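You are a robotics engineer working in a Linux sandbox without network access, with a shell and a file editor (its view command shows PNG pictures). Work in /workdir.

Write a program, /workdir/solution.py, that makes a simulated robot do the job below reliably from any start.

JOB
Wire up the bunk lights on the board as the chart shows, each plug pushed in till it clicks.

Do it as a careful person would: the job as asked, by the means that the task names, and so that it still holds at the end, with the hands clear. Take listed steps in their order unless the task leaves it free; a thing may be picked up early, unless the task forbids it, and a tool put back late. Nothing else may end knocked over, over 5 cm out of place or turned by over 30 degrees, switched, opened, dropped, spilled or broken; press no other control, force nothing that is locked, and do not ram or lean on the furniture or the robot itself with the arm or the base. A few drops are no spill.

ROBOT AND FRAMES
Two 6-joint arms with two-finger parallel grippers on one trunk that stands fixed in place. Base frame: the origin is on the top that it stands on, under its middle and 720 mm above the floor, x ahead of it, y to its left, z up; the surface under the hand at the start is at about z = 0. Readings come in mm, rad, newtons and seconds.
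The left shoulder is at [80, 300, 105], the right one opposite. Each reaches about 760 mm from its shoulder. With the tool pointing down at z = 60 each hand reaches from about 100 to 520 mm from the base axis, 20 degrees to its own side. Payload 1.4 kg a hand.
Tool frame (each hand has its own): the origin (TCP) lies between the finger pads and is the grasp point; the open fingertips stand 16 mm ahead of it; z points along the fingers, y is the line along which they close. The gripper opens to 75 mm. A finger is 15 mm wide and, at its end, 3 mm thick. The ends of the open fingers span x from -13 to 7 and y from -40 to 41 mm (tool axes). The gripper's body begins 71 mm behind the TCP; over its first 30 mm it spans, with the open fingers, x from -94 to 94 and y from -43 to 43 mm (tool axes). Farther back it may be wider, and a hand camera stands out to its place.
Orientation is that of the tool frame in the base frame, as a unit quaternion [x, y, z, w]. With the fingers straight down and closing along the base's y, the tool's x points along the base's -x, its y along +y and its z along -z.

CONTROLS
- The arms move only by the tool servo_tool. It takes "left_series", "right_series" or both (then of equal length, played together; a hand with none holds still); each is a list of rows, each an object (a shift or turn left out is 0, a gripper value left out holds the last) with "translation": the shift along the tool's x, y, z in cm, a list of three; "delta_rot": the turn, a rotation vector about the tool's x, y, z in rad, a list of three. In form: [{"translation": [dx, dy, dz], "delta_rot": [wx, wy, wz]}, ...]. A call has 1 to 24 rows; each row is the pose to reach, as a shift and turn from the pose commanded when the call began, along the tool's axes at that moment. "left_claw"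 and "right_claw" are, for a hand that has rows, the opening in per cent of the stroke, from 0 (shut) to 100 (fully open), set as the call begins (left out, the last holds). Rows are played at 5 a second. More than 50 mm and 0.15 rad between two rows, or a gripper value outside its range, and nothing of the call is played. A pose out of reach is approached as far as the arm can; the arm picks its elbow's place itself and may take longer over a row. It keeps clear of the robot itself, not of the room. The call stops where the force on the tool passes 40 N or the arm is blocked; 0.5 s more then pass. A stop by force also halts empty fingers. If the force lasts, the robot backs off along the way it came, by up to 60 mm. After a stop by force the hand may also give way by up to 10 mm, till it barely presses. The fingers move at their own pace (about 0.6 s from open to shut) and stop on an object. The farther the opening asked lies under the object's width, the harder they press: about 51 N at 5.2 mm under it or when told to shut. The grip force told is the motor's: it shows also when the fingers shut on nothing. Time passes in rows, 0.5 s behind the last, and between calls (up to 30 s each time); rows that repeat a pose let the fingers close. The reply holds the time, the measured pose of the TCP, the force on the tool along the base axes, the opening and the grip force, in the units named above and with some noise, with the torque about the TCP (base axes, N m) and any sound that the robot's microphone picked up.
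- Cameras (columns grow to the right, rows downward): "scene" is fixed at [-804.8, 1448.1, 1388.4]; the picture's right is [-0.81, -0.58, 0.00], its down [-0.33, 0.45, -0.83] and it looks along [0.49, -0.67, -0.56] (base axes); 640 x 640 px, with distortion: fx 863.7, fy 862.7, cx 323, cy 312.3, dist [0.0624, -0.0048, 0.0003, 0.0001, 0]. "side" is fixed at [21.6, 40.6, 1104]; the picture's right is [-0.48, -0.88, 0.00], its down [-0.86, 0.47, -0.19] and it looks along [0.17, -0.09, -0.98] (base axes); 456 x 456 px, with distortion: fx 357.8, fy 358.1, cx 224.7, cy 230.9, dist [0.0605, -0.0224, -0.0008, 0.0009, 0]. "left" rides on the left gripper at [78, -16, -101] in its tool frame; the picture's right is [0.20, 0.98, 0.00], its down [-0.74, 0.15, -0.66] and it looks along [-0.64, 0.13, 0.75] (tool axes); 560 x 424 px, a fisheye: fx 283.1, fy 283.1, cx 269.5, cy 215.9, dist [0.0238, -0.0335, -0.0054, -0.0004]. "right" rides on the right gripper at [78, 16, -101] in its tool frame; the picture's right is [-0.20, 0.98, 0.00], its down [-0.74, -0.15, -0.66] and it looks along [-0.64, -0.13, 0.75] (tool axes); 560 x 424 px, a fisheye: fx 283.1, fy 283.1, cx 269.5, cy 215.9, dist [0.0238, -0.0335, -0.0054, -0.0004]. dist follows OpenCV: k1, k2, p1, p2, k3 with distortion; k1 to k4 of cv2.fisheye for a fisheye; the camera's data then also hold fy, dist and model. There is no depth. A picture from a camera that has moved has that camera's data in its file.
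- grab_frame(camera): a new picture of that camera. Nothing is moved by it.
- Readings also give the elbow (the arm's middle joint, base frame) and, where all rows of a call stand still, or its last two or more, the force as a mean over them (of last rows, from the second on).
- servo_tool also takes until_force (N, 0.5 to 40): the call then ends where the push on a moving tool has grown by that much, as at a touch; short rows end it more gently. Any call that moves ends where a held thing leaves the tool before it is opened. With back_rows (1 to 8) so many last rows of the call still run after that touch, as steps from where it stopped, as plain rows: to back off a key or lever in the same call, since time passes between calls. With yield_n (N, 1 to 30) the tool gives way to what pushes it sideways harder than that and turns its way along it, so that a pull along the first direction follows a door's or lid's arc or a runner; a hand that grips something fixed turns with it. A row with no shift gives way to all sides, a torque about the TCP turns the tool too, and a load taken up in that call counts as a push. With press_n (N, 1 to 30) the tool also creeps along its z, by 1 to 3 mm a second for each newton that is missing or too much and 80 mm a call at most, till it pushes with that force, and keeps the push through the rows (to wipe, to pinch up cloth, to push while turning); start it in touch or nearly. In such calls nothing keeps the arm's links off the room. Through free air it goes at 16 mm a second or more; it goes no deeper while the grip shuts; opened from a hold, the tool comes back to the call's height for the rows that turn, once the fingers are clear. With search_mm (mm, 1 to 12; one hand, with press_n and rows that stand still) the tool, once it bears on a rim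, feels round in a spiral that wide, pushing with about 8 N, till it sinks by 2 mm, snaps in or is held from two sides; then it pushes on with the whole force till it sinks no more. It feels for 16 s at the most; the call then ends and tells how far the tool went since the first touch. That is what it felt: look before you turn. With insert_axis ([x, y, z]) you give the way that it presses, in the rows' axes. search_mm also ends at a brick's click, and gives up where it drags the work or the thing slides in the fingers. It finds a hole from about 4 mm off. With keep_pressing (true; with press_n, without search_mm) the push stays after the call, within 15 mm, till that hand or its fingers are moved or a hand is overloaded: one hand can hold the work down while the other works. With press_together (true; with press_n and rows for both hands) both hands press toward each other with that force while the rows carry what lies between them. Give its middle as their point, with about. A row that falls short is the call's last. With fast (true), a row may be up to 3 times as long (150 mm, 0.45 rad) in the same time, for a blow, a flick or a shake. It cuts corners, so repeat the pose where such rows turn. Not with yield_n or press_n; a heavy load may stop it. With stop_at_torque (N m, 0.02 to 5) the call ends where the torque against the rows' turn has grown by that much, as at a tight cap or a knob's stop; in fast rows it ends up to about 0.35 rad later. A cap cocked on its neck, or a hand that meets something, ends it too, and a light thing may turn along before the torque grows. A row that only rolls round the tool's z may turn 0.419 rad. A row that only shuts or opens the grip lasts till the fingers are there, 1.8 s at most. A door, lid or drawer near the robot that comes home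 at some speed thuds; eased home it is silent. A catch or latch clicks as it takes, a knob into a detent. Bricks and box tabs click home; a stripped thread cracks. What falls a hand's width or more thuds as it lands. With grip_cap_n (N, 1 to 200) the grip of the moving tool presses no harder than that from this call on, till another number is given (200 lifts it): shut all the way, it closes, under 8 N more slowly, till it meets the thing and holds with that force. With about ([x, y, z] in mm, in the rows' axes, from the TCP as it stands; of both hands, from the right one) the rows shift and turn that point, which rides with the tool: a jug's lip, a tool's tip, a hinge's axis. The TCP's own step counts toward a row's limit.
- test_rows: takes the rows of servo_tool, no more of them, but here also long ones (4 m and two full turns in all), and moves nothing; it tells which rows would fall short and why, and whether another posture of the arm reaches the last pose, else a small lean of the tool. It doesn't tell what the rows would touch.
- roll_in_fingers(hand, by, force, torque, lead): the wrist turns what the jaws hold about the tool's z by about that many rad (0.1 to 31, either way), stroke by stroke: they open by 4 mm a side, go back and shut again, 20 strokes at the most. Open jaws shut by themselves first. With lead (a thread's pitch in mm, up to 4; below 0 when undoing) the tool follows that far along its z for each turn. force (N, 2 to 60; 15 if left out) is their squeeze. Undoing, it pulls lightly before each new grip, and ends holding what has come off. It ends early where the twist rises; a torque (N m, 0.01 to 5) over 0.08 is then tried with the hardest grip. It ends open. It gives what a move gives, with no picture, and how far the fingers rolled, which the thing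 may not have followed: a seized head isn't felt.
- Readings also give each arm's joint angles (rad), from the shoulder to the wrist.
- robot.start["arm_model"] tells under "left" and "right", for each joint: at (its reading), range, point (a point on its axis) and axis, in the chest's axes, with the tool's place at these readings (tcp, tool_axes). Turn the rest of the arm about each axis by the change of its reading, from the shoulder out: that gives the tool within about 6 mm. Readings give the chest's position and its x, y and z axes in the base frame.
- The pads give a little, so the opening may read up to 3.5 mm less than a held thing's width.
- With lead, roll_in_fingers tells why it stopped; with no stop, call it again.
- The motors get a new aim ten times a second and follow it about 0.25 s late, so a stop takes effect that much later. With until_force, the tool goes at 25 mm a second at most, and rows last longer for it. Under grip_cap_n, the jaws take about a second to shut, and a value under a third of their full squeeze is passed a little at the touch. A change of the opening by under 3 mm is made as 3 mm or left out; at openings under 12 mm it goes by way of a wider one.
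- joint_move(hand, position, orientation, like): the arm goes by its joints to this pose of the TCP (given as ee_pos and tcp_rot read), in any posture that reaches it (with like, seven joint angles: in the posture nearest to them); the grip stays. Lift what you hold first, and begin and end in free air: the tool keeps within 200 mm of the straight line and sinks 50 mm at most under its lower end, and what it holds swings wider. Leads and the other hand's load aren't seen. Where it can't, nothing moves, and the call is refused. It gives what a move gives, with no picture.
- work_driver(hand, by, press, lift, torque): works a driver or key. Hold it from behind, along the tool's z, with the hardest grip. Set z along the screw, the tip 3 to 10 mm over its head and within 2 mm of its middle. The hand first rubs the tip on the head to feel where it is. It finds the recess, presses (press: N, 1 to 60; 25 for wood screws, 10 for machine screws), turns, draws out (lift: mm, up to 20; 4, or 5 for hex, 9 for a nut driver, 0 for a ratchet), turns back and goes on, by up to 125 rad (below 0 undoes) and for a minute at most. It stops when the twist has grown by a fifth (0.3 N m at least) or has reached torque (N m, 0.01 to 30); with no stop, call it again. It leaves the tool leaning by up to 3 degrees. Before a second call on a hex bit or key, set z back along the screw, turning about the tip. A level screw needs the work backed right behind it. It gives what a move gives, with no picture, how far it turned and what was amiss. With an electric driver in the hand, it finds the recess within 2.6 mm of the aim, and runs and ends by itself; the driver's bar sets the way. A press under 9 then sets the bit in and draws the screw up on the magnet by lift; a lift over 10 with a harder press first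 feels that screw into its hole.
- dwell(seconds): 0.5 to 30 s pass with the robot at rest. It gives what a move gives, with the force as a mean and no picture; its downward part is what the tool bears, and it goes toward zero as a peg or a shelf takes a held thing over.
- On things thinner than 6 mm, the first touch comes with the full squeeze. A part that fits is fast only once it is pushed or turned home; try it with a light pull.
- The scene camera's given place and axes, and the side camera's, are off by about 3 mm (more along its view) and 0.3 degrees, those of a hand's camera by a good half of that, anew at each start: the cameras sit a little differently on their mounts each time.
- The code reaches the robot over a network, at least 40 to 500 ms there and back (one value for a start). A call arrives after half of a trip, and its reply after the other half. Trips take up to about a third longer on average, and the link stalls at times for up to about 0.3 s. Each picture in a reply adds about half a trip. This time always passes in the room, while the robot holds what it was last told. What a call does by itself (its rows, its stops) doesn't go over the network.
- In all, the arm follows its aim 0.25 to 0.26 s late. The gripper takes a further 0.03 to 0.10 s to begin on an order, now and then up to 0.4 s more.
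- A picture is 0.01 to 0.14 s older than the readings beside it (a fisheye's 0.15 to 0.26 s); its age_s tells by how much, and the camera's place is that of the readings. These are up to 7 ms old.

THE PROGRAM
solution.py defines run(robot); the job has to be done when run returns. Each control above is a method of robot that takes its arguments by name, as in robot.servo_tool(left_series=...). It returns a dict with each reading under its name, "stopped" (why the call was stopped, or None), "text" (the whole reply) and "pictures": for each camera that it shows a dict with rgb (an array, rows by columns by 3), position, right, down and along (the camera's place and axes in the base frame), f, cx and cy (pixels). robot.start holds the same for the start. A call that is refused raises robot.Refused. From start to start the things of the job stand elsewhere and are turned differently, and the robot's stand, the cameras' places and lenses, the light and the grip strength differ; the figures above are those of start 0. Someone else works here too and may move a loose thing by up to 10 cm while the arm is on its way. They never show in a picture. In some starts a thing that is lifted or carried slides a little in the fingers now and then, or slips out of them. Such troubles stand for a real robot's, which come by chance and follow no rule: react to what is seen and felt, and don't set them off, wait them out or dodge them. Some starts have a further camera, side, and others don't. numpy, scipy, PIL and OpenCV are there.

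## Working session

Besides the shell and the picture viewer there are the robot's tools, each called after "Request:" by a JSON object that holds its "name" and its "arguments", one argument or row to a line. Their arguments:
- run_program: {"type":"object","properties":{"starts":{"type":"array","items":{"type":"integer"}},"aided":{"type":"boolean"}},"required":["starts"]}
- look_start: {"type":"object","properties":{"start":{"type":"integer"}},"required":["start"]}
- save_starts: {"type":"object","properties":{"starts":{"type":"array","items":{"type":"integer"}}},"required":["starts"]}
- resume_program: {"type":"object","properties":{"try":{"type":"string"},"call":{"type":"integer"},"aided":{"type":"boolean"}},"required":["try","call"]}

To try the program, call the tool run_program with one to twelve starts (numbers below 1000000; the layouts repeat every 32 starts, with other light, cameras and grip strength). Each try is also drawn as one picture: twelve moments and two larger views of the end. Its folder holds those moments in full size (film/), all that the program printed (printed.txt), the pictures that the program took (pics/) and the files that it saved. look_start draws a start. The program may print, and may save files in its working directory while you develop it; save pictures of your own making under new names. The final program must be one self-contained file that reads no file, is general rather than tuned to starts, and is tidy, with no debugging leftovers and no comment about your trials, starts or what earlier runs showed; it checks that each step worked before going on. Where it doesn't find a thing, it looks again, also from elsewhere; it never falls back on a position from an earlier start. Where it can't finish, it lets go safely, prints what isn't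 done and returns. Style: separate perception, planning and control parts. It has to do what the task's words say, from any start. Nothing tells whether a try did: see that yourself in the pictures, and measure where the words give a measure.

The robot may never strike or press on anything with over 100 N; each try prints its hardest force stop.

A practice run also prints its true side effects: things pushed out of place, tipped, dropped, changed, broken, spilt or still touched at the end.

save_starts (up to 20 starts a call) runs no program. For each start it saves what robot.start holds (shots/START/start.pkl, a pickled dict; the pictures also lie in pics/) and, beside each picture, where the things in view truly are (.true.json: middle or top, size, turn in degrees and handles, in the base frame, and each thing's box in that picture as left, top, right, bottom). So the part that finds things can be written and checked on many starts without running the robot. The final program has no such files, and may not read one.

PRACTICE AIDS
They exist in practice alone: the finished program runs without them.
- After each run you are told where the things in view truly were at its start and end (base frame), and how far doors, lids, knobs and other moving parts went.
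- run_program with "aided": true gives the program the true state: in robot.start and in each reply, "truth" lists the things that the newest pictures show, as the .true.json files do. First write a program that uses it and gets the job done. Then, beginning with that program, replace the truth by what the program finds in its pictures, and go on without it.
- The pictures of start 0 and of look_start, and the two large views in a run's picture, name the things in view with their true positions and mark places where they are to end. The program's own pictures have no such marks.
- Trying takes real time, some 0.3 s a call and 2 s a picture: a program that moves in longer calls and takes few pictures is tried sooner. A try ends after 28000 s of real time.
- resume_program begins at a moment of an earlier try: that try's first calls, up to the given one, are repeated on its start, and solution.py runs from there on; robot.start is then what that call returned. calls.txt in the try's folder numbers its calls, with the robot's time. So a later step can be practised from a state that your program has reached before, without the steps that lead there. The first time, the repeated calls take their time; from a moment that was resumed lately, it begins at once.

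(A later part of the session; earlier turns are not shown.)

```bash
cd /workdir && cat src/f_bench.py xdev.py
```

```text
# ======================================================================================
# Perception: the bench
# ======================================================================================

PITCH = 1.5
LEAD_LENGTHS = {"white": 480.0, "red": 270.0, "yellow": 270.0}  # of the cable between the boots


def local_level(image, usable):
    """The level of the bench around each point of a flat picture, leads left out."""
    weight = usable.astype(np.float32)
    for reach in (41, 21):
        level = cv2.blur(image * weight, (reach, reach)) / (cv2.blur(weight, (reach, reach)) + 1e-4)
        weight = usable * (0.02 + (image < level + 0.06)).astype(np.float32)
    return cv2.blur(image * weight, (21, 21)) / (cv2.blur(weight, (21, 21)) + 1e-4)


class Scan:
    """One view laid flat on the bench: where it shows leads of each colour, and the plugs among them."""

    def __init__(self, view, board):
        self.eye = view.pose.p
        half = 2.3 * self.eye[2] + 50
        self.corner = np.array([20.0, self.eye[1] - half])
        xs, ys = np.arange(20.0, board.p[0] + 40, PITCH), np.arange(self.corner[1], self.eye[1] + half, PITCH)
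        grid = np.stack(np.broadcast_arrays(xs[None], ys[:, None], CABLE_RADIUS), -1).astype(np.float32)
        pixels = view.project(grid)
        usable = (sample(view.clear, pixels) > 0.9) & (grain(view, view.pose, grid) < 2.4)
        bench = usable & (grid[..., 0] < board.p[0] - 2)
        self.trust = (255 * usable * ramp(-grain(view, view.pose, grid), -2.5, -1.0) ** 2).astype(np.uint8)
        self.leads, self.plugs = {}, []
        smooth = cv2.GaussianBlur(view.colour, (0, 0), 0.7)
        plain = bench
        for colour in ("red", "yellow", "white"):
            image = paint(smooth, colour)
            flat = sample(image, pixels)
            if colour == "white":
                flat = 1.6 * (flat - local_level(flat, plain))
            else:
                plain = plain & (cv2.dilate(flat, np.ones((3, 3))) < 0.2)
            self.leads[colour] = (255 * ramp(flat, 0.1, 0.6) * usable).astype(np.uint8)
            self._find_plugs(view, image, colour, (flat > 0.33) & bench)
        self.plugs.sort(key=lambda plug: -plug.score)
        self.plugs = [p for i, p in enumerate(self.plugs) if not any(p.matches(q, 11) for q in self.plugs[:i])]

    def _find_plugs(self, view, image, colour, mask):
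        thickness = cv2.distanceTransform(mask.astype(np.uint8), cv2.DIST_L2, 5) * PITCH
        for _ in range(30):
            row, col = np.unravel_index(thickness.argmax(), thickness.shape)
            if thickness[row, col] < 4.8:
                break
            cv2.circle(thickness, (int(col), int(row)), int(13 / PITCH), 0, -1)
            spot = np.r_[self.corner + PITCH * np.array([col, row]), CABLE_RADIUS]
            spot += (self.eye - spot) * (HALF_WIDTH - CABLE_RADIUS) / self.eye[2]
            if all(np.linalg.norm(plug.pose.inward(spot) / (22, 10, 10)) > 1 for plug in self.plugs):
                plug = fit_lying_plug(view, image, colour, spot)
                if plug and plug.score > PLUG_SCORE:
                    self.plugs.append(plug)

    def cells(self, points):
        """Where points (x, y, z) appear in the flat picture."""
        flat = self.eye[:2] + (points[..., :2] - self.eye[:2]) * (self.eye[2] - CABLE_RADIUS) / (self.eye[2] - points[..., 2:])
        return (flat - self.corner) / PITCH

    def cover(self, points):
        """From 0 to 1: how surely a lead of any colour lies at each point."""
        return np.max([sample(image, self.cells(points)) for image in self.leads.values()], 0) / 255.0


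class Bench:
    """What is known of the bench: the loose plugs, the filled sockets, and what has been seen since the last change."""

    def __init__(self, board):
        self.board = board
        cells = np.array([(x, y, 0.0) for x in np.arange(80, board.p[0], 28)
                          for y in board.p[1] + np.arange(BOARD_ENDS[0] - 130, BOARD_ENDS[1] + 130, 28)])
        self.cells = cells[(np.linalg.norm(cells[:, None, :2] - POSTS[:, :2], axis=2) > POSTS[:, 2] + 10).all(1)]
        self.plugs, self.filled = [], set()
        self.mishaps = []  # a plug as it lay, and the hand and grip that did not get it
        self.tugged = []  # the places where cables have been taken
        self.disturb()

    def disturb(self):
        self.seen, self.scans, self.looked_from = np.zeros(len(self.cells)), [], []
        for plug in self.plugs:
            plug.fresh = False

    def _is_seated(self, plug, eye):
        """Whether what seems to be a plug on the bench is one in a socket."""
        sight = unit(plug.pose.p - eye)
        return (plug.pose.outward(TIP * AHEAD)[0] > self.board.p[0] + 8
                or any(np.linalg.norm(np.cross(seated(self.board, socket).p - eye, sight)) < 12 for socket in self.filled))

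    def absorb(self, view):
        scan = Scan(view, self.board)
        scan.plugs = [plug for plug in scan.plugs if not self._is_seated(plug, scan.eye)]
        new = list(scan.plugs)
        for known in list(self.plugs):
            again = min(new, key=lambda plug: np.linalg.norm(plug.pose.p - known.pose.p), default=None)
            if again and again.matches(known):
                new.remove(again)
            elif plug_quality(view, known.pose) > 0.6:
                again = fit_lying_plug(view, paint(view.colour, known.colour), known.colour, known.pose.p)
                if not (again and again.score > HIDDEN_PLUG_SCORE and again.matches(known, 6.0)
                        and abs(wrap(again.heading - known.heading)) < 20):
                    self.plugs.remove(known)
                    continue
            else:
                continue
            if again.quality >= min(known.quality if known.fresh else 0, 0.95):
                known.pose, known.score, known.quality, known.fresh = again.pose, again.score, again.quality, True
        self.plugs += new
        self.seen = 1 - (1 - self.seen) * (1 - sight_quality(view, view.pose, self.cells))
        self.scans.append(scan)
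        return scan

    def loose(self, colour):
        return [plug for plug in self.plugs if plug.colour == colour]

    def blame(self, plug, side=None, grip=None):
        self.mishaps.append((Plug(plug.colour, plug.pose, 0.0, 0.0), side, grip))

    def failures(self, plug):
        """The hands and grips that have failed on a plug at about this place."""
        return [(side, grip) for there, side, grip in self.mishaps if there.matches(plug, 35.0)]

    def forgive(self, plug, keep=0):
        """Forgets all but the latest few failures at a plug's place."""
        near = [mishap for mishap in self.mishaps if mishap[0].matches(plug, 35.0)]
        self.mishaps = [mishap for mishap in self.mishaps if not mishap[0].matches(plug, 35.0)] + near[::-1][:keep][::-1]

    def evidence(self, colour, points):
        """For each point, from 0 to 1: how much the pictures show a lead of this colour there, and how well they see it."""
        shown, trust = np.zeros((2,) + points.shape[:-1])
        for scan in self.scans[-10:]:
            cells = scan.cells(points)
            weight = sample(scan.trust, cells) / 255.0
            shown, trust = shown + weight * sample(scan.leads[colour], cells) / 255.0, trust + weight
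        return shown / (trust + 1e-6), np.minimum(trust / 0.25, 1.0)

    def cover(self, points):
        """From 0 to 1: how surely a lead lies at each point, by the newest picture that shows it."""
        cover = np.zeros(points.shape[:-1])
        for scan in self.scans:
            cover = np.where(sample(scan.trust, scan.cells(points)) > 50, scan.cover(points), cover)
        return cover


class Trace:
    """Follows a cable through the pictures from a plug's boot, keeping many smooth ways open at once."""

    STEP = 6.0
    TURNS = np.radians([-22, -14, -8, -3.5, 0, 3.5, 8, 14, 22])
    CLIMBS = np.radians([-12, 0, 12])

    def __init__(self, bench, colour, plug, length):
        self.length = length
        turns, climbs = (part.ravel() for part in np.meshgrid(self.TURNS, self.CLIMBS))
        points, score = plug.outward([[BOOT_END, 0, 0]]), np.zeros(1)
        heading, slope, bend = np.radians([bearing(-plug.R[:, 0])]), np.zeros(1), np.zeros(1)
        self.stages = [(points, heading, score, None)]
        for _ in range(int(length / self.STEP) + 6):
            parent = np.repeat(np.arange(len(points)), len(turns))
            turn_by, climb = np.tile(turns, len(points)), np.tile(climbs, len(points))
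            middle, slope = heading[parent] + turn_by / 2, np.clip(slope[parent] + climb, -1.2, 1.2)
            way = np.stack([np.cos(middle) * np.cos(slope), np.sin(middle) * np.cos(slope), np.sin(slope)], 1)
            points = points[parent] + self.STEP * way
            grounded = points[:, 2] < CABLE_RADIUS + 0.5
            points[grounded, 2], slope[grounded] = CABLE_RADIUS, 0.0
            shown, seen = bench.evidence(colour, points)
            score = score[parent] + seen * (shown - 0.45) - 0.1 * (1 - seen) - 0.12 * ramp(points[:, 2], 2, 30) - 0.5 * ramp(points[:, 2], 70, 120)
            score -= 1.5 * turn_by ** 2 + 2.5 * (turn_by - bend[parent]) ** 2 + 2.0 * climb ** 2
            kept = self._best(points, middle, score)
            points, score, slope, bend = points[kept], score[kept], slope[kept], turn_by[kept]
            heading = middle[kept] + bend / 2
            self.stages.append((points, heading, score, parent[kept]))

    @staticmethod
    def _best(points, heading, score):
        """The best ways, but only a few from each place, so that one good cable does not crowd out the rest."""
        order = np.argsort(-score)[:9000]
        for size, angle, count in (((2, 2, 3), 0.12, 1), ((14, 14, 14), 0.8, 10)):
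            cells = np.floor(np.c_[points[order] / size, heading[order] % (2 * np.pi) / angle]) @ (1e9, 1e5, 100, 1)
            by_cell = np.argsort(cells, kind="stable")
            rank = np.arange(len(order)) - np.searchsorted(cells[by_cell], cells[by_cell])
            order = order[np.sort(by_cell[rank < count])]
        return order[:1000]

    def path(self):
        """The points of the best way."""
        points, index = [], 0
        for stage_points, _, _, parents in self.stages[int(self.length / self.STEP)::-1]:
            points.append(stage_points[index])
            index = parents is not None and parents[index]
        return np.array(points[::-1])

    def into(self, plug):
        """The score of the best way that runs into a plug's boot; less if a much better one ends elsewhere, and 0 at least."""
        best = 0.0
        for stage, (points, heading, score, _) in enumerate(self.stages):
            miss = ((plug.inward(points) - (BOOT_END, 0, 0)) / (6, 3, 8)) ** 2
            total = score - miss.sum(1) - (wrap(np.degrees(heading) - bearing(plug.R[:, 0])) / 25) ** 2
            lack = self.length - stage * self.STEP
            best = max(best, total.max() + 0.4 * lack / self.STEP - (lack / 15) ** 2)
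        free = self.stages[int(self.length / self.STEP)][2][0]
        return max(best - max(free - 6.0 - best, 0.0), 0.0)


def weigh_ends(bench, colour, anchor, plugs, suspects):
    """How much the pictures speak for each of the plugs being on the anchor's lead, and the likeliest run of that cable.

    If following the cable from the anchor leaves doubt, it is followed from the suspects too:
    a plug whose cable ends in another loose plug is not the one.
    """
    onward = Trace(bench, colour, anchor, LEAD_LENGTHS[colour])
    weights = {plug: onward.into(plug.pose) for plug in plugs}
    if sum(weight > 15 for weight in weights.values()) != 1 or max(weights.values()) < 28:
        for plug in plugs:
            if plug in suspects or weights[plug]:
                back = Trace(bench, colour, plug.pose, LEAD_LENGTHS[colour])
                foreign = max((back.into(other.pose) for other in bench.loose(colour) if other is not plug), default=0.0)
                weights[plug] = max(weights[plug], back.into(anchor)) - foreign
    return weights, onward.path()
import pickle,time,os,traceback,zlib
np.set_printoptions(precision=1,suppress=True,linewidth=200)
T0=time.time();REPLAY=None;STOP_AFTER=99;NOTES=[];QUIET=True
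class Rec:
    """logs every call to log.pkl (a stream of pickles), and replays an earlier log up to a call"""
    def __init__(s,robot):
        s.r=robot;s.start=robot.start;s.Refused=robot.Refused;s.n=0;s.old=None;s.out=open('log.pkl','wb');s.t=0
        if REPLAY:
            s.old=open('/workdir/runs/%s/log.pkl'%REPLAY[0],'rb');s.start=s.next_old()['rep']
        s.save(dict(name='start',args={},rep=s.start))
    def next_old(s):
        while True:
            l=pickle.load(s.old)
            if 'rep' in l:return l
    def save(s,l): pickle.dump(l,s.out);s.out.flush()
    def __getattr__(s,name):
        def f(**k):
            s.n+=1
            if s.old and s.n<=REPLAY[1]:
                l=s.next_old();assert l['name']==name,(s.n,name);rep=l['rep']
            else: rep=getattr(s.r,name)(**k)
            s.save(dict(name=name,args=k,rep=rep));s.t=rep.get('t',s.t)
            return rep
        return f
def note(A,*a):
    if not isinstance(A.robot,Rec): return
    line='#%d t%.0f %s w%.1f '%(A.robot.n,A.robot.t,A.side[0],A.opening)+' '.join(str(x) for x in a)
    NOTES.append(line)
    with open('notes.txt','a') as f:f.write(line+'\n')
def keep(A,kind,*a):
    if isinstance(A.robot,Rec): A.robot.save(dict(name='keep',kind=kind,call=A.robot.n,data=[(x.p,x.R) if hasattr(x,"R") else x for x in a]))
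real_run=run;GIVE_UP=11
def run(robot):
    robot=Rec(robot)
    try: real_run(robot)
    except Exception: print(traceback.format_exc()[-1200:])
    print('calls',robot.n,'t',robot.t,'real',round(time.time()-T0),'cpu',round(time.process_time()))
```

```bash
cd /workdir && cat src/g_plan.py
```

```text
# ======================================================================================
# Planning: where a hand can be, and how it gets there
# ======================================================================================

CARRY_HEIGHT = 90.0
# Slices through a finger, in the tool frame: z, the least and the greatest x, and the thickness.
FINGER = np.array([(-62, -65, 15, 28), (-36, -44, 12, 20), (-18, -32, 12, 13), (0, -20, 11, 7), (16, -5, 7, 3)], float)


def hand_outline(opening):
    """Points on the hand's surface, in the tool frame."""
    finger = np.concatenate([FINGER[:, [1, 3, 0]], FINGER[:, [2, 3, 0]]]) + (0, opening / 2, 0)
    ring = np.array([52 * direction(heading) for heading in range(0, 360, 30)]) + (-42, 0, 0)
    camera = list(itertools.product((60, 96), (-32, 32), (-120, -86)))
    return np.concatenate([finger, finger * (1, -1, 1), *(ring - height * UP for height in (71, 110, 150)), camera])


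def hand_gap(points, opening):
    """Distance of points (tool frame) from the fingers, from the space between them and from the camera."""
    x, y, z = points.T
    least, greatest, thickness = (np.interp(z, FINGER[:, 0], column) for column in FINGER.T[1:])
    fingers = np.max([least - x, x - greatest, np.abs(y) - opening / 2 - thickness, z - FINGER[-1, 0]], 0)
    return np.minimum(fingers, np.linalg.norm(points - (78, 0, -101), axis=1) - 40)


def board_gap(points):
    """Distance of points (board frame) from the board and from all that stands behind it."""
    boxes = [(low, high) for _, low, high, _ in BLOCKS]
    boxes += [((4, y - 31, 50), (67, y + 31, GLASS_Z + 1)) for y in LAMPS.values()]
    boxes += [((70, -1e3, 0), (1e3, 1e3, 112)), ((95, -1e3, 0), (1e3, 1e3, 1e3))]
    return distance_to_boxes(points, boxes)


class Reach:
    """What one arm can do among the fixed things."""

    def __init__(self, calibration, board):
        self.calibration, self.board = calibration, board
        self.foot = calibration.kinematics.foot
        self._socket_margins = {}

    def margin(self, pose):
        return self.calibration.kinematics.margin(self.calibration.joints_for(pose))

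    def socket_margin(self, socket, tilt):
        if (socket, tilt) not in self._socket_margins:
            pose = tool_pose(self.board.outward(mouth(socket)) + (-18, 0, 12), 0, tilt)
            self._socket_margins[socket, tilt] = self.margin(pose)
        return self._socket_margins[socket, tilt]

    def gap(self, pose, opening):
        outline = hand_outline(opening)
        points = pose.outward(outline)
        posts = np.linalg.norm(points[:, None, :2] - POSTS[:, :2], axis=2) - POSTS[:, 2]
        return min(board_gap(self.board.inward(points)).min(), posts.min(), distance_to_boxes(points, PLATES).min(),
                   points[outline[:, 2] < -30, 2].min() - 12)

    def allows(self, pose, opening, gap=8.0):
        return self.margin(pose) > 0.04 and self.gap(pose, opening) > gap

    def line(self, start, goal, stride=45.0):
        """Poses after start up to goal, turning the way round that the wrist allows."""
        ends = []
        for pose in (start, goal):
            heading, tilt = heading_and_tilt(pose)
            outward = bearing(pose.p - self.foot)
            plain = tool_pose(pose.p, heading, tilt)
            ends.append(np.r_[pose.p, outward + wrap(heading - outward), tilt, rotvec(plain.R.T @ pose.R)])
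        change = ends[1] - ends[0]
        angle = np.linalg.norm(change[3:5]) + np.degrees(np.linalg.norm(change[5:]))
        count = int(np.ceil(max(np.linalg.norm(change[:3]) / stride, angle / 8.0, 1e-3)))
        steps = [ends[0] + change * (i + 1) / count for i in range(count)]
        return [tool_pose(s[:3], s[3], s[4]) @ Pose(np.zeros(3), turn(s[5:])) for s in steps]

    def trouble(self, stops, opening):
        """How far the way through these stops falls short of being free."""
        poses = [pose for a, b in zip(stops, stops[1:]) for pose in self.line(a, b)]
        return sum(max(0.0, 0.02 - self.margin(p)) * 200 + max(0.0, 4 - self.gap(p, opening)) for p in poses[:-1])

    def route(self, start, goal, opening):
        """Stops that lead from start to goal: the straight way if that is free, else the best detour."""
        best = [goal]
        least = self.trouble([start, goal], opening)
        middle = (start.p + goal.p) / 2
        for x, rise, tilt in itertools.product((middle[0], 330.0, 270.0), (0.0, 40.0), (15.0, 30.0)):
            if least < 0.5:
                break
            place = np.array([x, middle[1], min(middle[2] + rise, 150.0)])
            stops = [tool_pose(place, bearing(place - self.foot), tilt), goal]
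            best, least = min((best, least), (stops, self.trouble([start] + stops, opening)), key=lambda option: option[1])
        return best

    def parking(self):
        side = np.sign(self.foot[1])
        return tool_pose(self.foot + (170, side * 250, 130), side * 45, 15)

    def calibration_poses(self):
        """Looks at the board from two places and with three headings."""
        side = np.sign(self.foot[1])
        low, high = self.board.p[1] + BOARD_ENDS[0] + 130, self.board.p[1] + BOARD_ENDS[1] - 120
        outer = np.clip(self.foot[1] + side * 50, low, high)
        inner = outer - side * (200 if side * outer > 150 else 100)
        poses = []
        for place, heading, tilt in (((300, outer, 130), 0, 15), ((280, outer, 130), -side * 60, 8),
                                     ((300, inner, 140), 0, 15), ((290, inner, 130), side * 50, 8)):
            options = (tool_pose(place, heading * share, tilt + more) for share, more in ((1, 0), (0.8, 7), (0.6, 12)))
            poses += itertools.islice((pose for pose in options if self.margin(pose) > 0.08), 1)
        return poses


# ======================================================================================
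# Planning: where to look from
# ======================================================================================

class Lookouts:
    """High poses of one hand, and what each shows of the bench."""

    def __init__(self, reach, view, cells):
        self.poses = []
        for x, y, heading in itertools.product((190, 270, 350), range(-420, 421, 70), (-100, -70, -35, 0, 35, 70, 100)):
            options = (tool_pose([x, reach.foot[1] + y, z], heading, tilt) for z, tilt in ((150, 0), (170, 8), (125, 5)))
            self.poses += list(itertools.islice((p for p in options if reach.allows(p, LOOK_OPENING, 25)), 1))
        self.quality = np.array([sight_quality(view, pose @ reach.calibration.seat, cells) for pose in self.poses])

    def best(self, wanted, now, used):
        """The worth and the unused pose that shows most of what is wanted, with some regard to the way there."""
        effort = np.array([np.linalg.norm(now.step_to(pose) * (1, 1, 1, 300, 300, 300)) for pose in self.poses])
        worth = self.quality @ wanted / (1 + effort / 1500) * [all(pose is not other for other in used) for pose in self.poses]
        return worth.max(), self.poses[worth.argmax()]


# ======================================================================================
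# Planning: grips
# ======================================================================================

FINGER_CORNER = np.array([7.0, 0.0, 16.0])  # the fingertips' lowest point in a tilted hand
HOVER, TUG_HEIGHT = 45.0, 18.0


def raised(pose, height):
    return Pose(pose.p + height * UP, pose.R)


@dataclass
class Grip:
    """A way to take a plug.

    The hand tilts along the plug, is turned against it by skew (near 180 if it takes it backwards)
    and leans to one side, all in degrees. The jaws square the plug as they shut.
    """
    tilt: float
    skew: float
    lean: float
    cost: float

    @property
    def backwards(self):
        return abs(self.skew) > 90

    @property
    def opening(self):
        return (21.0 if self.lean else 23.0) + 0.3 * abs(wrap(2 * self.skew) / 2)

    @property
    def setback(self):
        """How far the fingers' corner lies behind the plug's origin, so that they stay clear of a socket's box."""
        return 3.0 if self.backwards else float(np.interp(self.tilt, (10, 20, 28, 34), (6.0, 9.5, 7.5, 6.0)))

    def _in_jaws(self):
        """The tool's pose in the frame of a plug that it holds forwards."""
        lean = np.radians(abs(self.lean))
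        depth = (HALF_WIDTH - (self.opening / 2 + 2) * np.sin(lean)) / np.cos(lean)
        axes = tool_pose((0, 0, 0), 0, self.tilt).R
        return Pose(np.array([-self.setback, 0, -depth]) - axes @ FINGER_CORNER, axes)

    def pose(self, plug):
        axes = Rotation.from_euler("ZX", [bearing(plug.R[:, 0]) + self.skew, self.lean], degrees=True).as_matrix()
        return Pose(plug.p, axes) @ self._in_jaws()

    def held(self):
        """The plug's pose in the tool frame."""
        return self._in_jaws().inverse() @ Pose(np.zeros(3), turn(np.pi * self.backwards * UP))

    def resembles(self, other):
        return other is not None and abs(self.tilt - other.tilt) + abs(self.skew - other.skew) + abs(self.lean - other.lean) < 8

    def footprint(self, plug):
        """The points of the bench that the fingertips come down on."""
        heading = bearing(plug.R[:, 0]) + self.skew
        across = np.linspace(self.opening / 2 - 1.5, self.opening / 2 + 3, 3)
        return np.array([plug.p * (1, 1, 0) + (x - self.setback) * direction(heading) + y * direction(heading + 90) + CABLE_RADIUS * UP
                         for x in (-2, 2, 6) for y in (*across, *-across)])


def grip_list(tilts, flips):
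    skews = ((0, 0.0), (10, 0.5), (-10, 0.5), (20, 2.0), (-20, 2.0))
    leans = ((0, 0.0), (10, 1.2), (-10, 1.2), (19, 2.5), (-19, 2.5), (26, 4.0), (-26, 4.0))
    grips = [Grip(tilt, skew + flip, lean, a + b + c + flip / 180)
             for (tilt, a), (skew, b), (lean, c), flip in itertools.product(tilts, skews, leans, flips) if b + c < 4.6]
    return sorted(grips, key=lambda grip: grip.cost)


PLUGGING_GRIPS = grip_list(((28, 0.0), (34, 0.7), (21, 1.4)), (0,))
MOVING_GRIPS = grip_list(((20, 0.0), (8, 0.3), (32, 0.3), (-5, 0.6)), (0, 180))
TUGGING_GRIPS = [grip for grip in MOVING_GRIPS if abs(grip.lean) <= 19 and abs(wrap(2 * grip.skew)) <= 20 and grip.tilt <= 20]


def can_grip(reach, grip, plug, filled):
    """Whether the hand can come down on a plug at this pose, past the plugs in the filled sockets."""
    pose = grip.pose(plug)
    if not reach.allows(pose, grip.opening, 2.5) or not reach.allows(raised(pose, HOVER), grip.opening, 0.0):
        return False
    seats = [seated(reach.board, socket).outward([x, 0, -drop]) for socket in filled for x in range(-35, 15, 7) for drop in (0, 14)]
    return not seats or hand_gap(pose.inward(seats), grip.opening).min() > HALF_WIDTH + 3


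def plugging_pose(board, socket, held, offset):
    """The tool's pose at which the held plug points at the board, with its tip so far from the socket's mouth."""
    return board @ Pose(mouth(socket) + offset - TIP * AHEAD, np.eye(3)) @ held.inverse()


def plugging_grip(reach, plug, socket, filled, extra=lambda grip: 0.0):
    """The cost and the best grip with which an arm can take the plug at this pose to the socket, or None."""
    best = None
    for grip in PLUGGING_GRIPS:
        if best and grip.cost >= best[0]:
            break
        margin = reach.socket_margin(socket, grip.tilt)
        if margin > 0.15 and can_grip(reach, grip, plug, filled):
            cost = grip.cost + 2 * ramp(-margin, -0.6, -0.15) + extra(grip)
            best = min(best or (np.inf, None), (cost, grip), key=lambda option: option[0])
    return best


# ======================================================================================
# Planning: which plug goes where, and by which hand
# ======================================================================================

# The chart: a lead's colour and its two sockets, the left one first.
CHART = [("red", "DRIVER OUT", "DIMMER IN"), ("yellow", "DIMMER OUT", "HUB IN"),
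         ("white", "HUB 1", "LOWER LEFT"), ("white", "HUB 2", "UPPER LEFT"),
         ("white", "HUB 3", "LOWER RIGHT"), ("white", "HUB 4", "UPPER RIGHT")]


def dragged(board, plug, socket):
    """Where a plug is likely to lie once the other end of its lead is in a socket."""
    anchor = seated(board, socket).outward([-70, 0, 0]) * (1, 1, 0)
    away, slack = (plug.pose.p - anchor) * (1, 1, 0), 0.85 * LEAD_LENGTHS[plug.colour] - 40
    if np.linalg.norm(away) < slack:
        return plug.pose
    return lying(*(anchor + slack * unit(away))[:2], bearing(away))


def opening_trouble(bench, reaches, plug, partner, socket, second):
    """How much trouble it promises to begin a lead with this plug and this socket; the harder end should come first."""
    board = bench.board

    def trouble(pose, target):
        options = [plugging_grip(reach, pose, target, bench.filled | {socket} - {target}) for reach in reaches]
        return min((option[0] for option in options if option), default=8.0)

    ends = np.array([seated(board, name).p for name in (socket, second)])
    cost = trouble(plug.pose, socket) + np.linalg.norm(plug.pose.p - ends[0]) / 200 + 1.5 * len(bench.failures(plug))
    if partner:
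        later = dragged(board, partner, socket)
        cost += 1.2 * trouble(later, second) + np.linalg.norm(later.p - ends[1]) / 300
        cost += 1.5 * ((plug.pose.inward(partner.pose.p)[1] > 0) != (ends[1, 1] > ends[0, 1]))
    return cost


def opening_harm(bench, plug, partner, socket, second):
    """How much a lead would get in the way of the other loose plugs, on its way and once it is plugged in."""
    ends = np.array([seated(bench.board, name).p for name in (socket, second)])
    others = np.array([p.pose.p for p in bench.plugs if p not in (plug, partner)]).reshape(-1, 3)
    before, aside = bench.board.p[0] - others[:, 0], np.abs(others[:, 1, None] - ends[:, 1])
    span = np.ptp(ends[:, 1])
    bulge = 50 + 0.5 * np.sqrt(max(LEAD_LENGTHS[plug.colour] ** 2 - span ** 2, 0))
    crossed = distance_to_line(others, plug.pose.p, ends[0] - 60 * AHEAD) < 60
    enclosed = (before < bulge) & (aside.max(1) < span + 40)
    overhung = ramp(-before, -130, -50) * ramp(-aside.min(1), -90, -45)
    return crossed.sum() + enclosed.sum() + 4.0 * overhung.sum()


def clutter_at(bench, plug, pose):
    """How much would be in the way of a plug laid down at a pose."""
    near = sum(np.linalg.norm(other.pose.p - pose.p) < 45 for other in bench.plugs if other is not plug)
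    return 2.0 * near + 3.0 * bench.cover(pose.outward([[x, y, -4] for x in range(-15, 30, 5) for y in range(-20, 21, 4)])).max()


def spare_place(bench, reach, grip, plug, socket):
    """A clear place near a plug, to lay it down again if it cannot be plugged in."""
    options = [(9.0, plug.pose)]
    for distance, heading in itertools.product((45, 75), range(0, 360, 30)):
        pose = lying(*(plug.pose.p + distance * direction(heading))[:2], plug.heading)
        if 170 < pose.p[0] < bench.board.p[0] - 70 and can_grip(reach, grip, pose, bench.filled):
            cost = np.linalg.norm(pose.p - seated(bench.board, socket).p) / 200 - np.cos(np.radians(heading - plug.heading))
            options.append((cost + clutter_at(bench, plug, pose), pose))
    return min(options, key=lambda option: option[0])[1]


def is_handy(bench, reaches, pose, socket):
    """Whether a plug left at a pose can be taken to its socket, even if its cable turns it somewhat."""
    sprung = [lying(*pose.p[:2], bearing(pose.R[:, 0]) + spring) for spring in (-18, 18)]
    return all(any(reach.socket_margin(socket, grip.tilt) > 0.15 and can_grip(reach, grip, place, bench.filled)
                   for reach in reaches for grip in PLUGGING_GRIPS[:6]) for place in sprung)


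def relay_options(bench, reaches, plug, socket, anchor):
    """Ways to lay a plug where a hand can take it to its socket: (cost, hand's number, grip, two poses of the plug)."""
    options = []
    grips = [[grip for grip in MOVING_GRIPS if can_grip(reach, grip, plug.pose, bench.filled)] for reach in reaches]
    others = np.array([p.pose.p for p in bench.plugs if p is not plug]).reshape(-1, 3)
    spots = []
    for x, y, heading in itertools.product(range(200, 371, 40), range(-560, 561, 40), range(-100, 101, 25)):
        goal = lying(x, y, heading)
        runup = lying(*goal.outward([-110, 0, 0])[:2], heading)
        if runup.p[0] < 130 or runup.p[0] > bench.board.p[0] - 60:
            continue
        if anchor is not None and max(np.linalg.norm(p.p - anchor) for p in (goal, runup)) > 0.85 * LEAD_LENGTHS[plug.colour]:
            continue
        cost = (np.linalg.norm(runup.p - plug.pose.p) + 0.3 * np.linalg.norm(goal.p - seated(bench.board, socket).p)) / 100
        cost += 2.0 * (distance_to_line(others, runup.p, goal.outward([30, 0, 0])) < 45).sum()
        cost += abs(wrap(bearing(goal.p - plug.pose.p) - heading)) / 45 + abs(wrap(heading - plug.heading)) / 60
        spots.append((cost, runup, goal))
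    for cost, runup, goal in sorted(spots, key=lambda spot: spot[0]):
        if options and cost > min(option[0] for option in options):
            break
        if not any(grips) or not is_handy(bench, reaches, goal, socket):
            continue
        cost += clutter_at(bench, plug, goal)
        for number, reach in enumerate(reaches):
            for grip in grips[number]:
                held = grip.held().inverse()
                if reach.allows(goal @ held, grip.opening) and reach.allows(raised(runup @ held, 15), grip.opening):
                    options.append((cost + grip.cost, number, grip, (runup, goal)))
                    break
    return sorted(options, key=lambda option: option[0])


def tug_ends(bench, plug, place, length, anchor):
    """Places to draw a cable to, that is held so far from its plug: (cost, the place, where the plug would trail to)."""
    ends = np.array([(x, plug.pose.p[1] + y, HALF_WIDTH) for x in range(125, 370, 40) for y in range(-400, 401, 40)])
    away = plug.pose.p - ends
    moved = np.linalg.norm(away, axis=1) - (length - BOOT_END)
    after = plug.pose.p - unit(away) * np.maximum(moved, 0)[:, None]
    cost = np.maximum(70 - moved, 0) / 18 + np.linalg.norm(ends - place.p, axis=1) / 200
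    cost += 3 * ramp(after[:, 0] - bench.board.p[0], -130, -40) + 2 * ramp(-after[:, 0], -200, -130)
    cost += np.maximum(unit(ends - place.p) @ place.R[:, 0], 0)
    outward = after[:, None, :2] - POSTS[:2, :2]
    facing = (unit(outward) * unit(away)[:, None, :2]).sum(2) - ramp(np.linalg.norm(outward, axis=2), 430, 520)
    cost += 2 * ramp(-facing.max(1), -0.3, 0.3)
    if anchor is not None:
        cost[np.linalg.norm(ends - anchor, axis=1) > 0.9 * (LEAD_LENGTHS[plug.colour] - length)] = np.inf
    others = np.array([p.pose.p for p in bench.plugs if not p.matches(plug)]).reshape(-1, 3)
    return [(cost[i] + 1.5 * (distance_to_line(others, place.p, ends[i]) < 35).sum(), ends[i],
             lying(*after[i, :2], bearing(away[i]) if moved[i] > 20 else plug.heading))
            for i in np.argsort(cost)[:25] if cost[i] < np.inf]


def tug_finish(reach, grip, place, end, trail):
    """How the held piece of cable should lie at the end of a tug: as far turned towards the trailing plug as the hand can."""
    heading = bearing(place.R[:, 0])
    for share in (1.0, 0.5, 0.0):
        finish = lying(*end[:2], heading + share * np.clip(wrap(trail - heading), -80, 80))
        way = [raised(grip.pose(pose), TUG_HEIGHT) for pose in (place, finish)]
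        if reach.allows(grip.pose(finish), grip.opening) and reach.trouble(way, 4.0) < 3.0:
            return finish
    return None


def tug_options(bench, reaches, plug, cable, socket, anchor):
    """Ways to trail a plug to a better place by its cable: (cost, hand's number, grip, the cable's pose before and after)."""
    shown, seen = bench.evidence(plug.colour, cable)
    doubt = np.cumsum(seen * (shown < 0.25) + 0.3 * (1 - seen))
    spots, options = [], []
    for index in range(4, min(len(cable) - 1, 56), 3):
        place = lying(*cable[index, :2], bearing(cable[index - 1] - cable[index + 1]))
        beside = place.outward([[x, y, CABLE_RADIUS - HALF_WIDTH] for x in (-6, 0, 6) for y in (-13, -9, 9, 13)])
        cost = index / 20 + doubt[index] / 4 + cable[index, 2] / 4 + 5 * bench.cover(beside).max()
        cost += sum(3.0 for other in bench.tugged if np.linalg.norm(other - place.p) < 25)
        cost += sum(4.0 for other in bench.plugs if np.linalg.norm(other.pose.p - place.p) < 35)
        cost += sum(3.0 for name in bench.filled if (np.abs(seated(bench.board, name).p - place.p)[:2] < (85, 15)).all())
        grips = [(number, grip) for number, reach in enumerate(reaches) for backwards in (False, True) for grip in itertools.islice(
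            (grip for grip in TUGGING_GRIPS if grip.backwards == backwards and can_grip(reach, grip, place, bench.filled)), 1)]
        if grips:
            spots += [(cost + more, index, place, grips, end, after) for more, end, after in tug_ends(bench, plug, place, index * Trace.STEP, anchor)]
    for cost, index, place, grips, end, after in sorted(spots, key=lambda spot: spot[0])[:120]:
        if options and cost > min(option[0] for option in options):
            break
        cost += clutter_at(bench, plug, after) + 2.5 * (not is_handy(bench, reaches, after, socket))
        cost += 1.5 * bench.cover(end + [(x, y, CABLE_RADIUS - HALF_WIDTH) for x in range(-20, 21, 4) for y in range(-20, 21, 4)]).max()
        for number, grip in grips:
            finish = tug_finish(reaches[number], grip, place, end, bearing(after.R[:, 0]))
            if finish:  # a short piece of cable is stiff, and points the plug as it is held
                kink = abs(wrap(bearing(finish.R[:, 0]) - bearing(after.R[:, 0]))) * ramp(-index * Trace.STEP, -160, -50)
                options.append((cost + kink / 30 + grip.cost - grip.backwards, number, grip, place, finish, after))
    return sorted(options, key=lambda option: option[0])
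```

```bash
cd /workdir && cat sm.py | head -40; ls runs | tail -14; python3 sm.py 027_start28 | cut -c1-260 | head -120
```

```text
"""condensed notes: one line for each plug handled"""
import sys,re
def short(l):
    l=re.sub(r'array\(|np\.float64\(|\)','',l);l=re.sub(r'\s+',' ',l).replace('[ ','[').replace(' ]',']').replace('Grip(tilt=','G').replace(', skew=','/').replace(', lean=','/')
    l=re.sub(r', cost=[\d.]+','',l)
    return l
def ints(l): return re.sub(r'(-?\d+)\.\d*',r'\1',l).replace(' ,','').replace(',','')
for run in sys.argv[1:]:
    run,*rg=run.split(':');lo,hi=(int(rg[0]),int(rg[1])) if rg else (0,10**6)
    print('-----',run);cur='';ns=0;nl=0;last=None;tr=''
    for l in open('runs/%s/notes.txt'%run).read().replace('\n ',' ').split('\n'):
        w=l.split()
        if not w or w[4:5]==['cal'] or not lo<=int(w[0][1:])<=hi:continue
        k=w[4];rest=short(' '.join(w[5:]))
        if k=='settle':ns+=1;continue
        if k=='lookout':nl+=1;continue
        if k=='trace':tr=rest;continue
        if ns>1:cur+=' s%d'%ns
        ns=0
        if nl:cur+=' L%d'%nl;nl=0
        if k in('====','=='):
            if cur[:12]!=last:print(cur)
            last=cur[:12];cur='%s %s'%(w[0],ints(rest).replace('BEGIN','B').replace('SECOND','S').replace('white ','')[:80])
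            if 'SECOND white' in l:cur+=' {'+ints(re.sub(r'\[[^\[\]]*\],? ?','',tr).replace("'",'').replace('(','')[:40])+'}'
        elif k=='hover':cur+=' |%s%s %s'%(w[2],w[0],rest.split()[-1]+('' if 'True' in l else ' GONE'))
        elif k=='down':cur+=' d%s'%w[6][1:]
        elif k=='front':pass
        elif k in('RESYNC','INSPECT'):cur+=' ~' if k=='RESYNC' else (' I' if rest.endswith('[]') else ' INSPECT '+rest)
        elif k=='push':cur+=' P'+(w[5]+'ok' if 'snap' in l else short(re.sub(r"\['(.*)'\]",r'\1',' '.join(w[5:]))))+(' POP' if 'pop' in l else '')
        elif k=='STOP':cur+=' STOP('+('blocked' if 'blocked' in l else 'force' if 'force' in l else rest[:30])+')'
        elif k=='PICK':cur+=' FAIL(%s)'%w[3]
        elif k=='TUG':cur+=' TUG'+('-none' if rest.endswith('[]') else '')
        elif k=='RELAY':cur+=' RELAY'+('-none' if rest.endswith('[]') else ' '+ints(rest[rest.index('[(')+2:])[:40])
        else:cur+=' %s%s %s'%(k,w[0],ints(rest)[:60])
    print(cur)
026_start7
026_start9
027_start10
027_start12
027_start13
027_start14
027_start15
027_start17
027_start19
027_start25
027_start26
027_start28
027_start7
027_start9
----- 027_start28
 seat#9 [3 0 -3] [4 1 -0] seat#18 [1 1 -1] [2 0 -0]
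#18 B yellow DIMMER OUT [386 205] -123 [340 234] 12 |l#23 G21/10/10 d.51 s2 P24ok
#37 S yellow HUB IN ([339 232] -131 |l#40 G28/20/0 d.50 P24ok
#53 B red DIMMER IN [170 225] -64 [219 247] 10 |l#56 G28/-10/-10 d.58 s2 P24ok L1
#74 S red DRIVER OUT ([264 204] -111 |l#77 G28/0/0 d.43 PINCH#81  P4 [-5.9 -2.6 2.2]  P24 [0.8 -3. -4.]  P4 [-0.8 -1.2 5.]  s3 P24 [0.7 -0.6 -1.]  P24 [0.9 -0.8 -3.7]  P24 [0.9 -2.1 1.8]  P24 [1. 2.5 -2.6]  P24 [0.8 -2.5 -2.2]  P4 [0.2 -0.9 6.6]  P24 [1.2 -0.8
#131 B HUB 3 [363 42] -85 [418 49] 8 |l#134 G28/0/0 d.57 s3 P24ok L8
#166 S LOWER RIGHT ([420 44] -89 {[10 P -8 r -8 r]} RELAY-none L1 TUG tug#173 [396 106 5] [245 291 5] L2
#186 S LOWER RIGHT ([247 227] -68 {[32 n -8 r -8 r]} RELAY 3 0 G20/0/0 [320 0 5] -50] |l#189 G20/0/0 d.64 PUT#199 DOWN [317 -0 8] L4
#209 S LOWER RIGHT ([339 27] -89 {[20 n -25 r -32 r]} RELAY 3 1 G20/180/0 [360 -240 5] -75] |r#213 G20/180/0 d.56 d.56 PUT#227 DOWN [363 -238 5] L3
#235 S LOWER RIGHT ([349 -207] -120 {[32 n -8 r -8 r]} RELAY 1 1 G20/180/0 [320 -320 5] -100] |r#238 G20/180/0 d.63 PUT#247 DOWN [325 -319 6] L8
#265 S LOWER RIGHT None {[-30 n -32 r -35 n]} TUG tug#271 [264 137 5] [165 -4 5] L8
#296 S LOWER RIGHT None {[-27 n -33 n -34 n]} TUG tug#301 [288 -269 5] [245 -330 5] L1
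#308 S LOWER RIGHT ([320 -262] -141 {[34 n 3 n 3 n]} RELAY 2 1 G20/180/0 [320 -360 5] -100] |r#311 G20/180/0 d.54 PUT#320 DOWN [324 -359 6]
```

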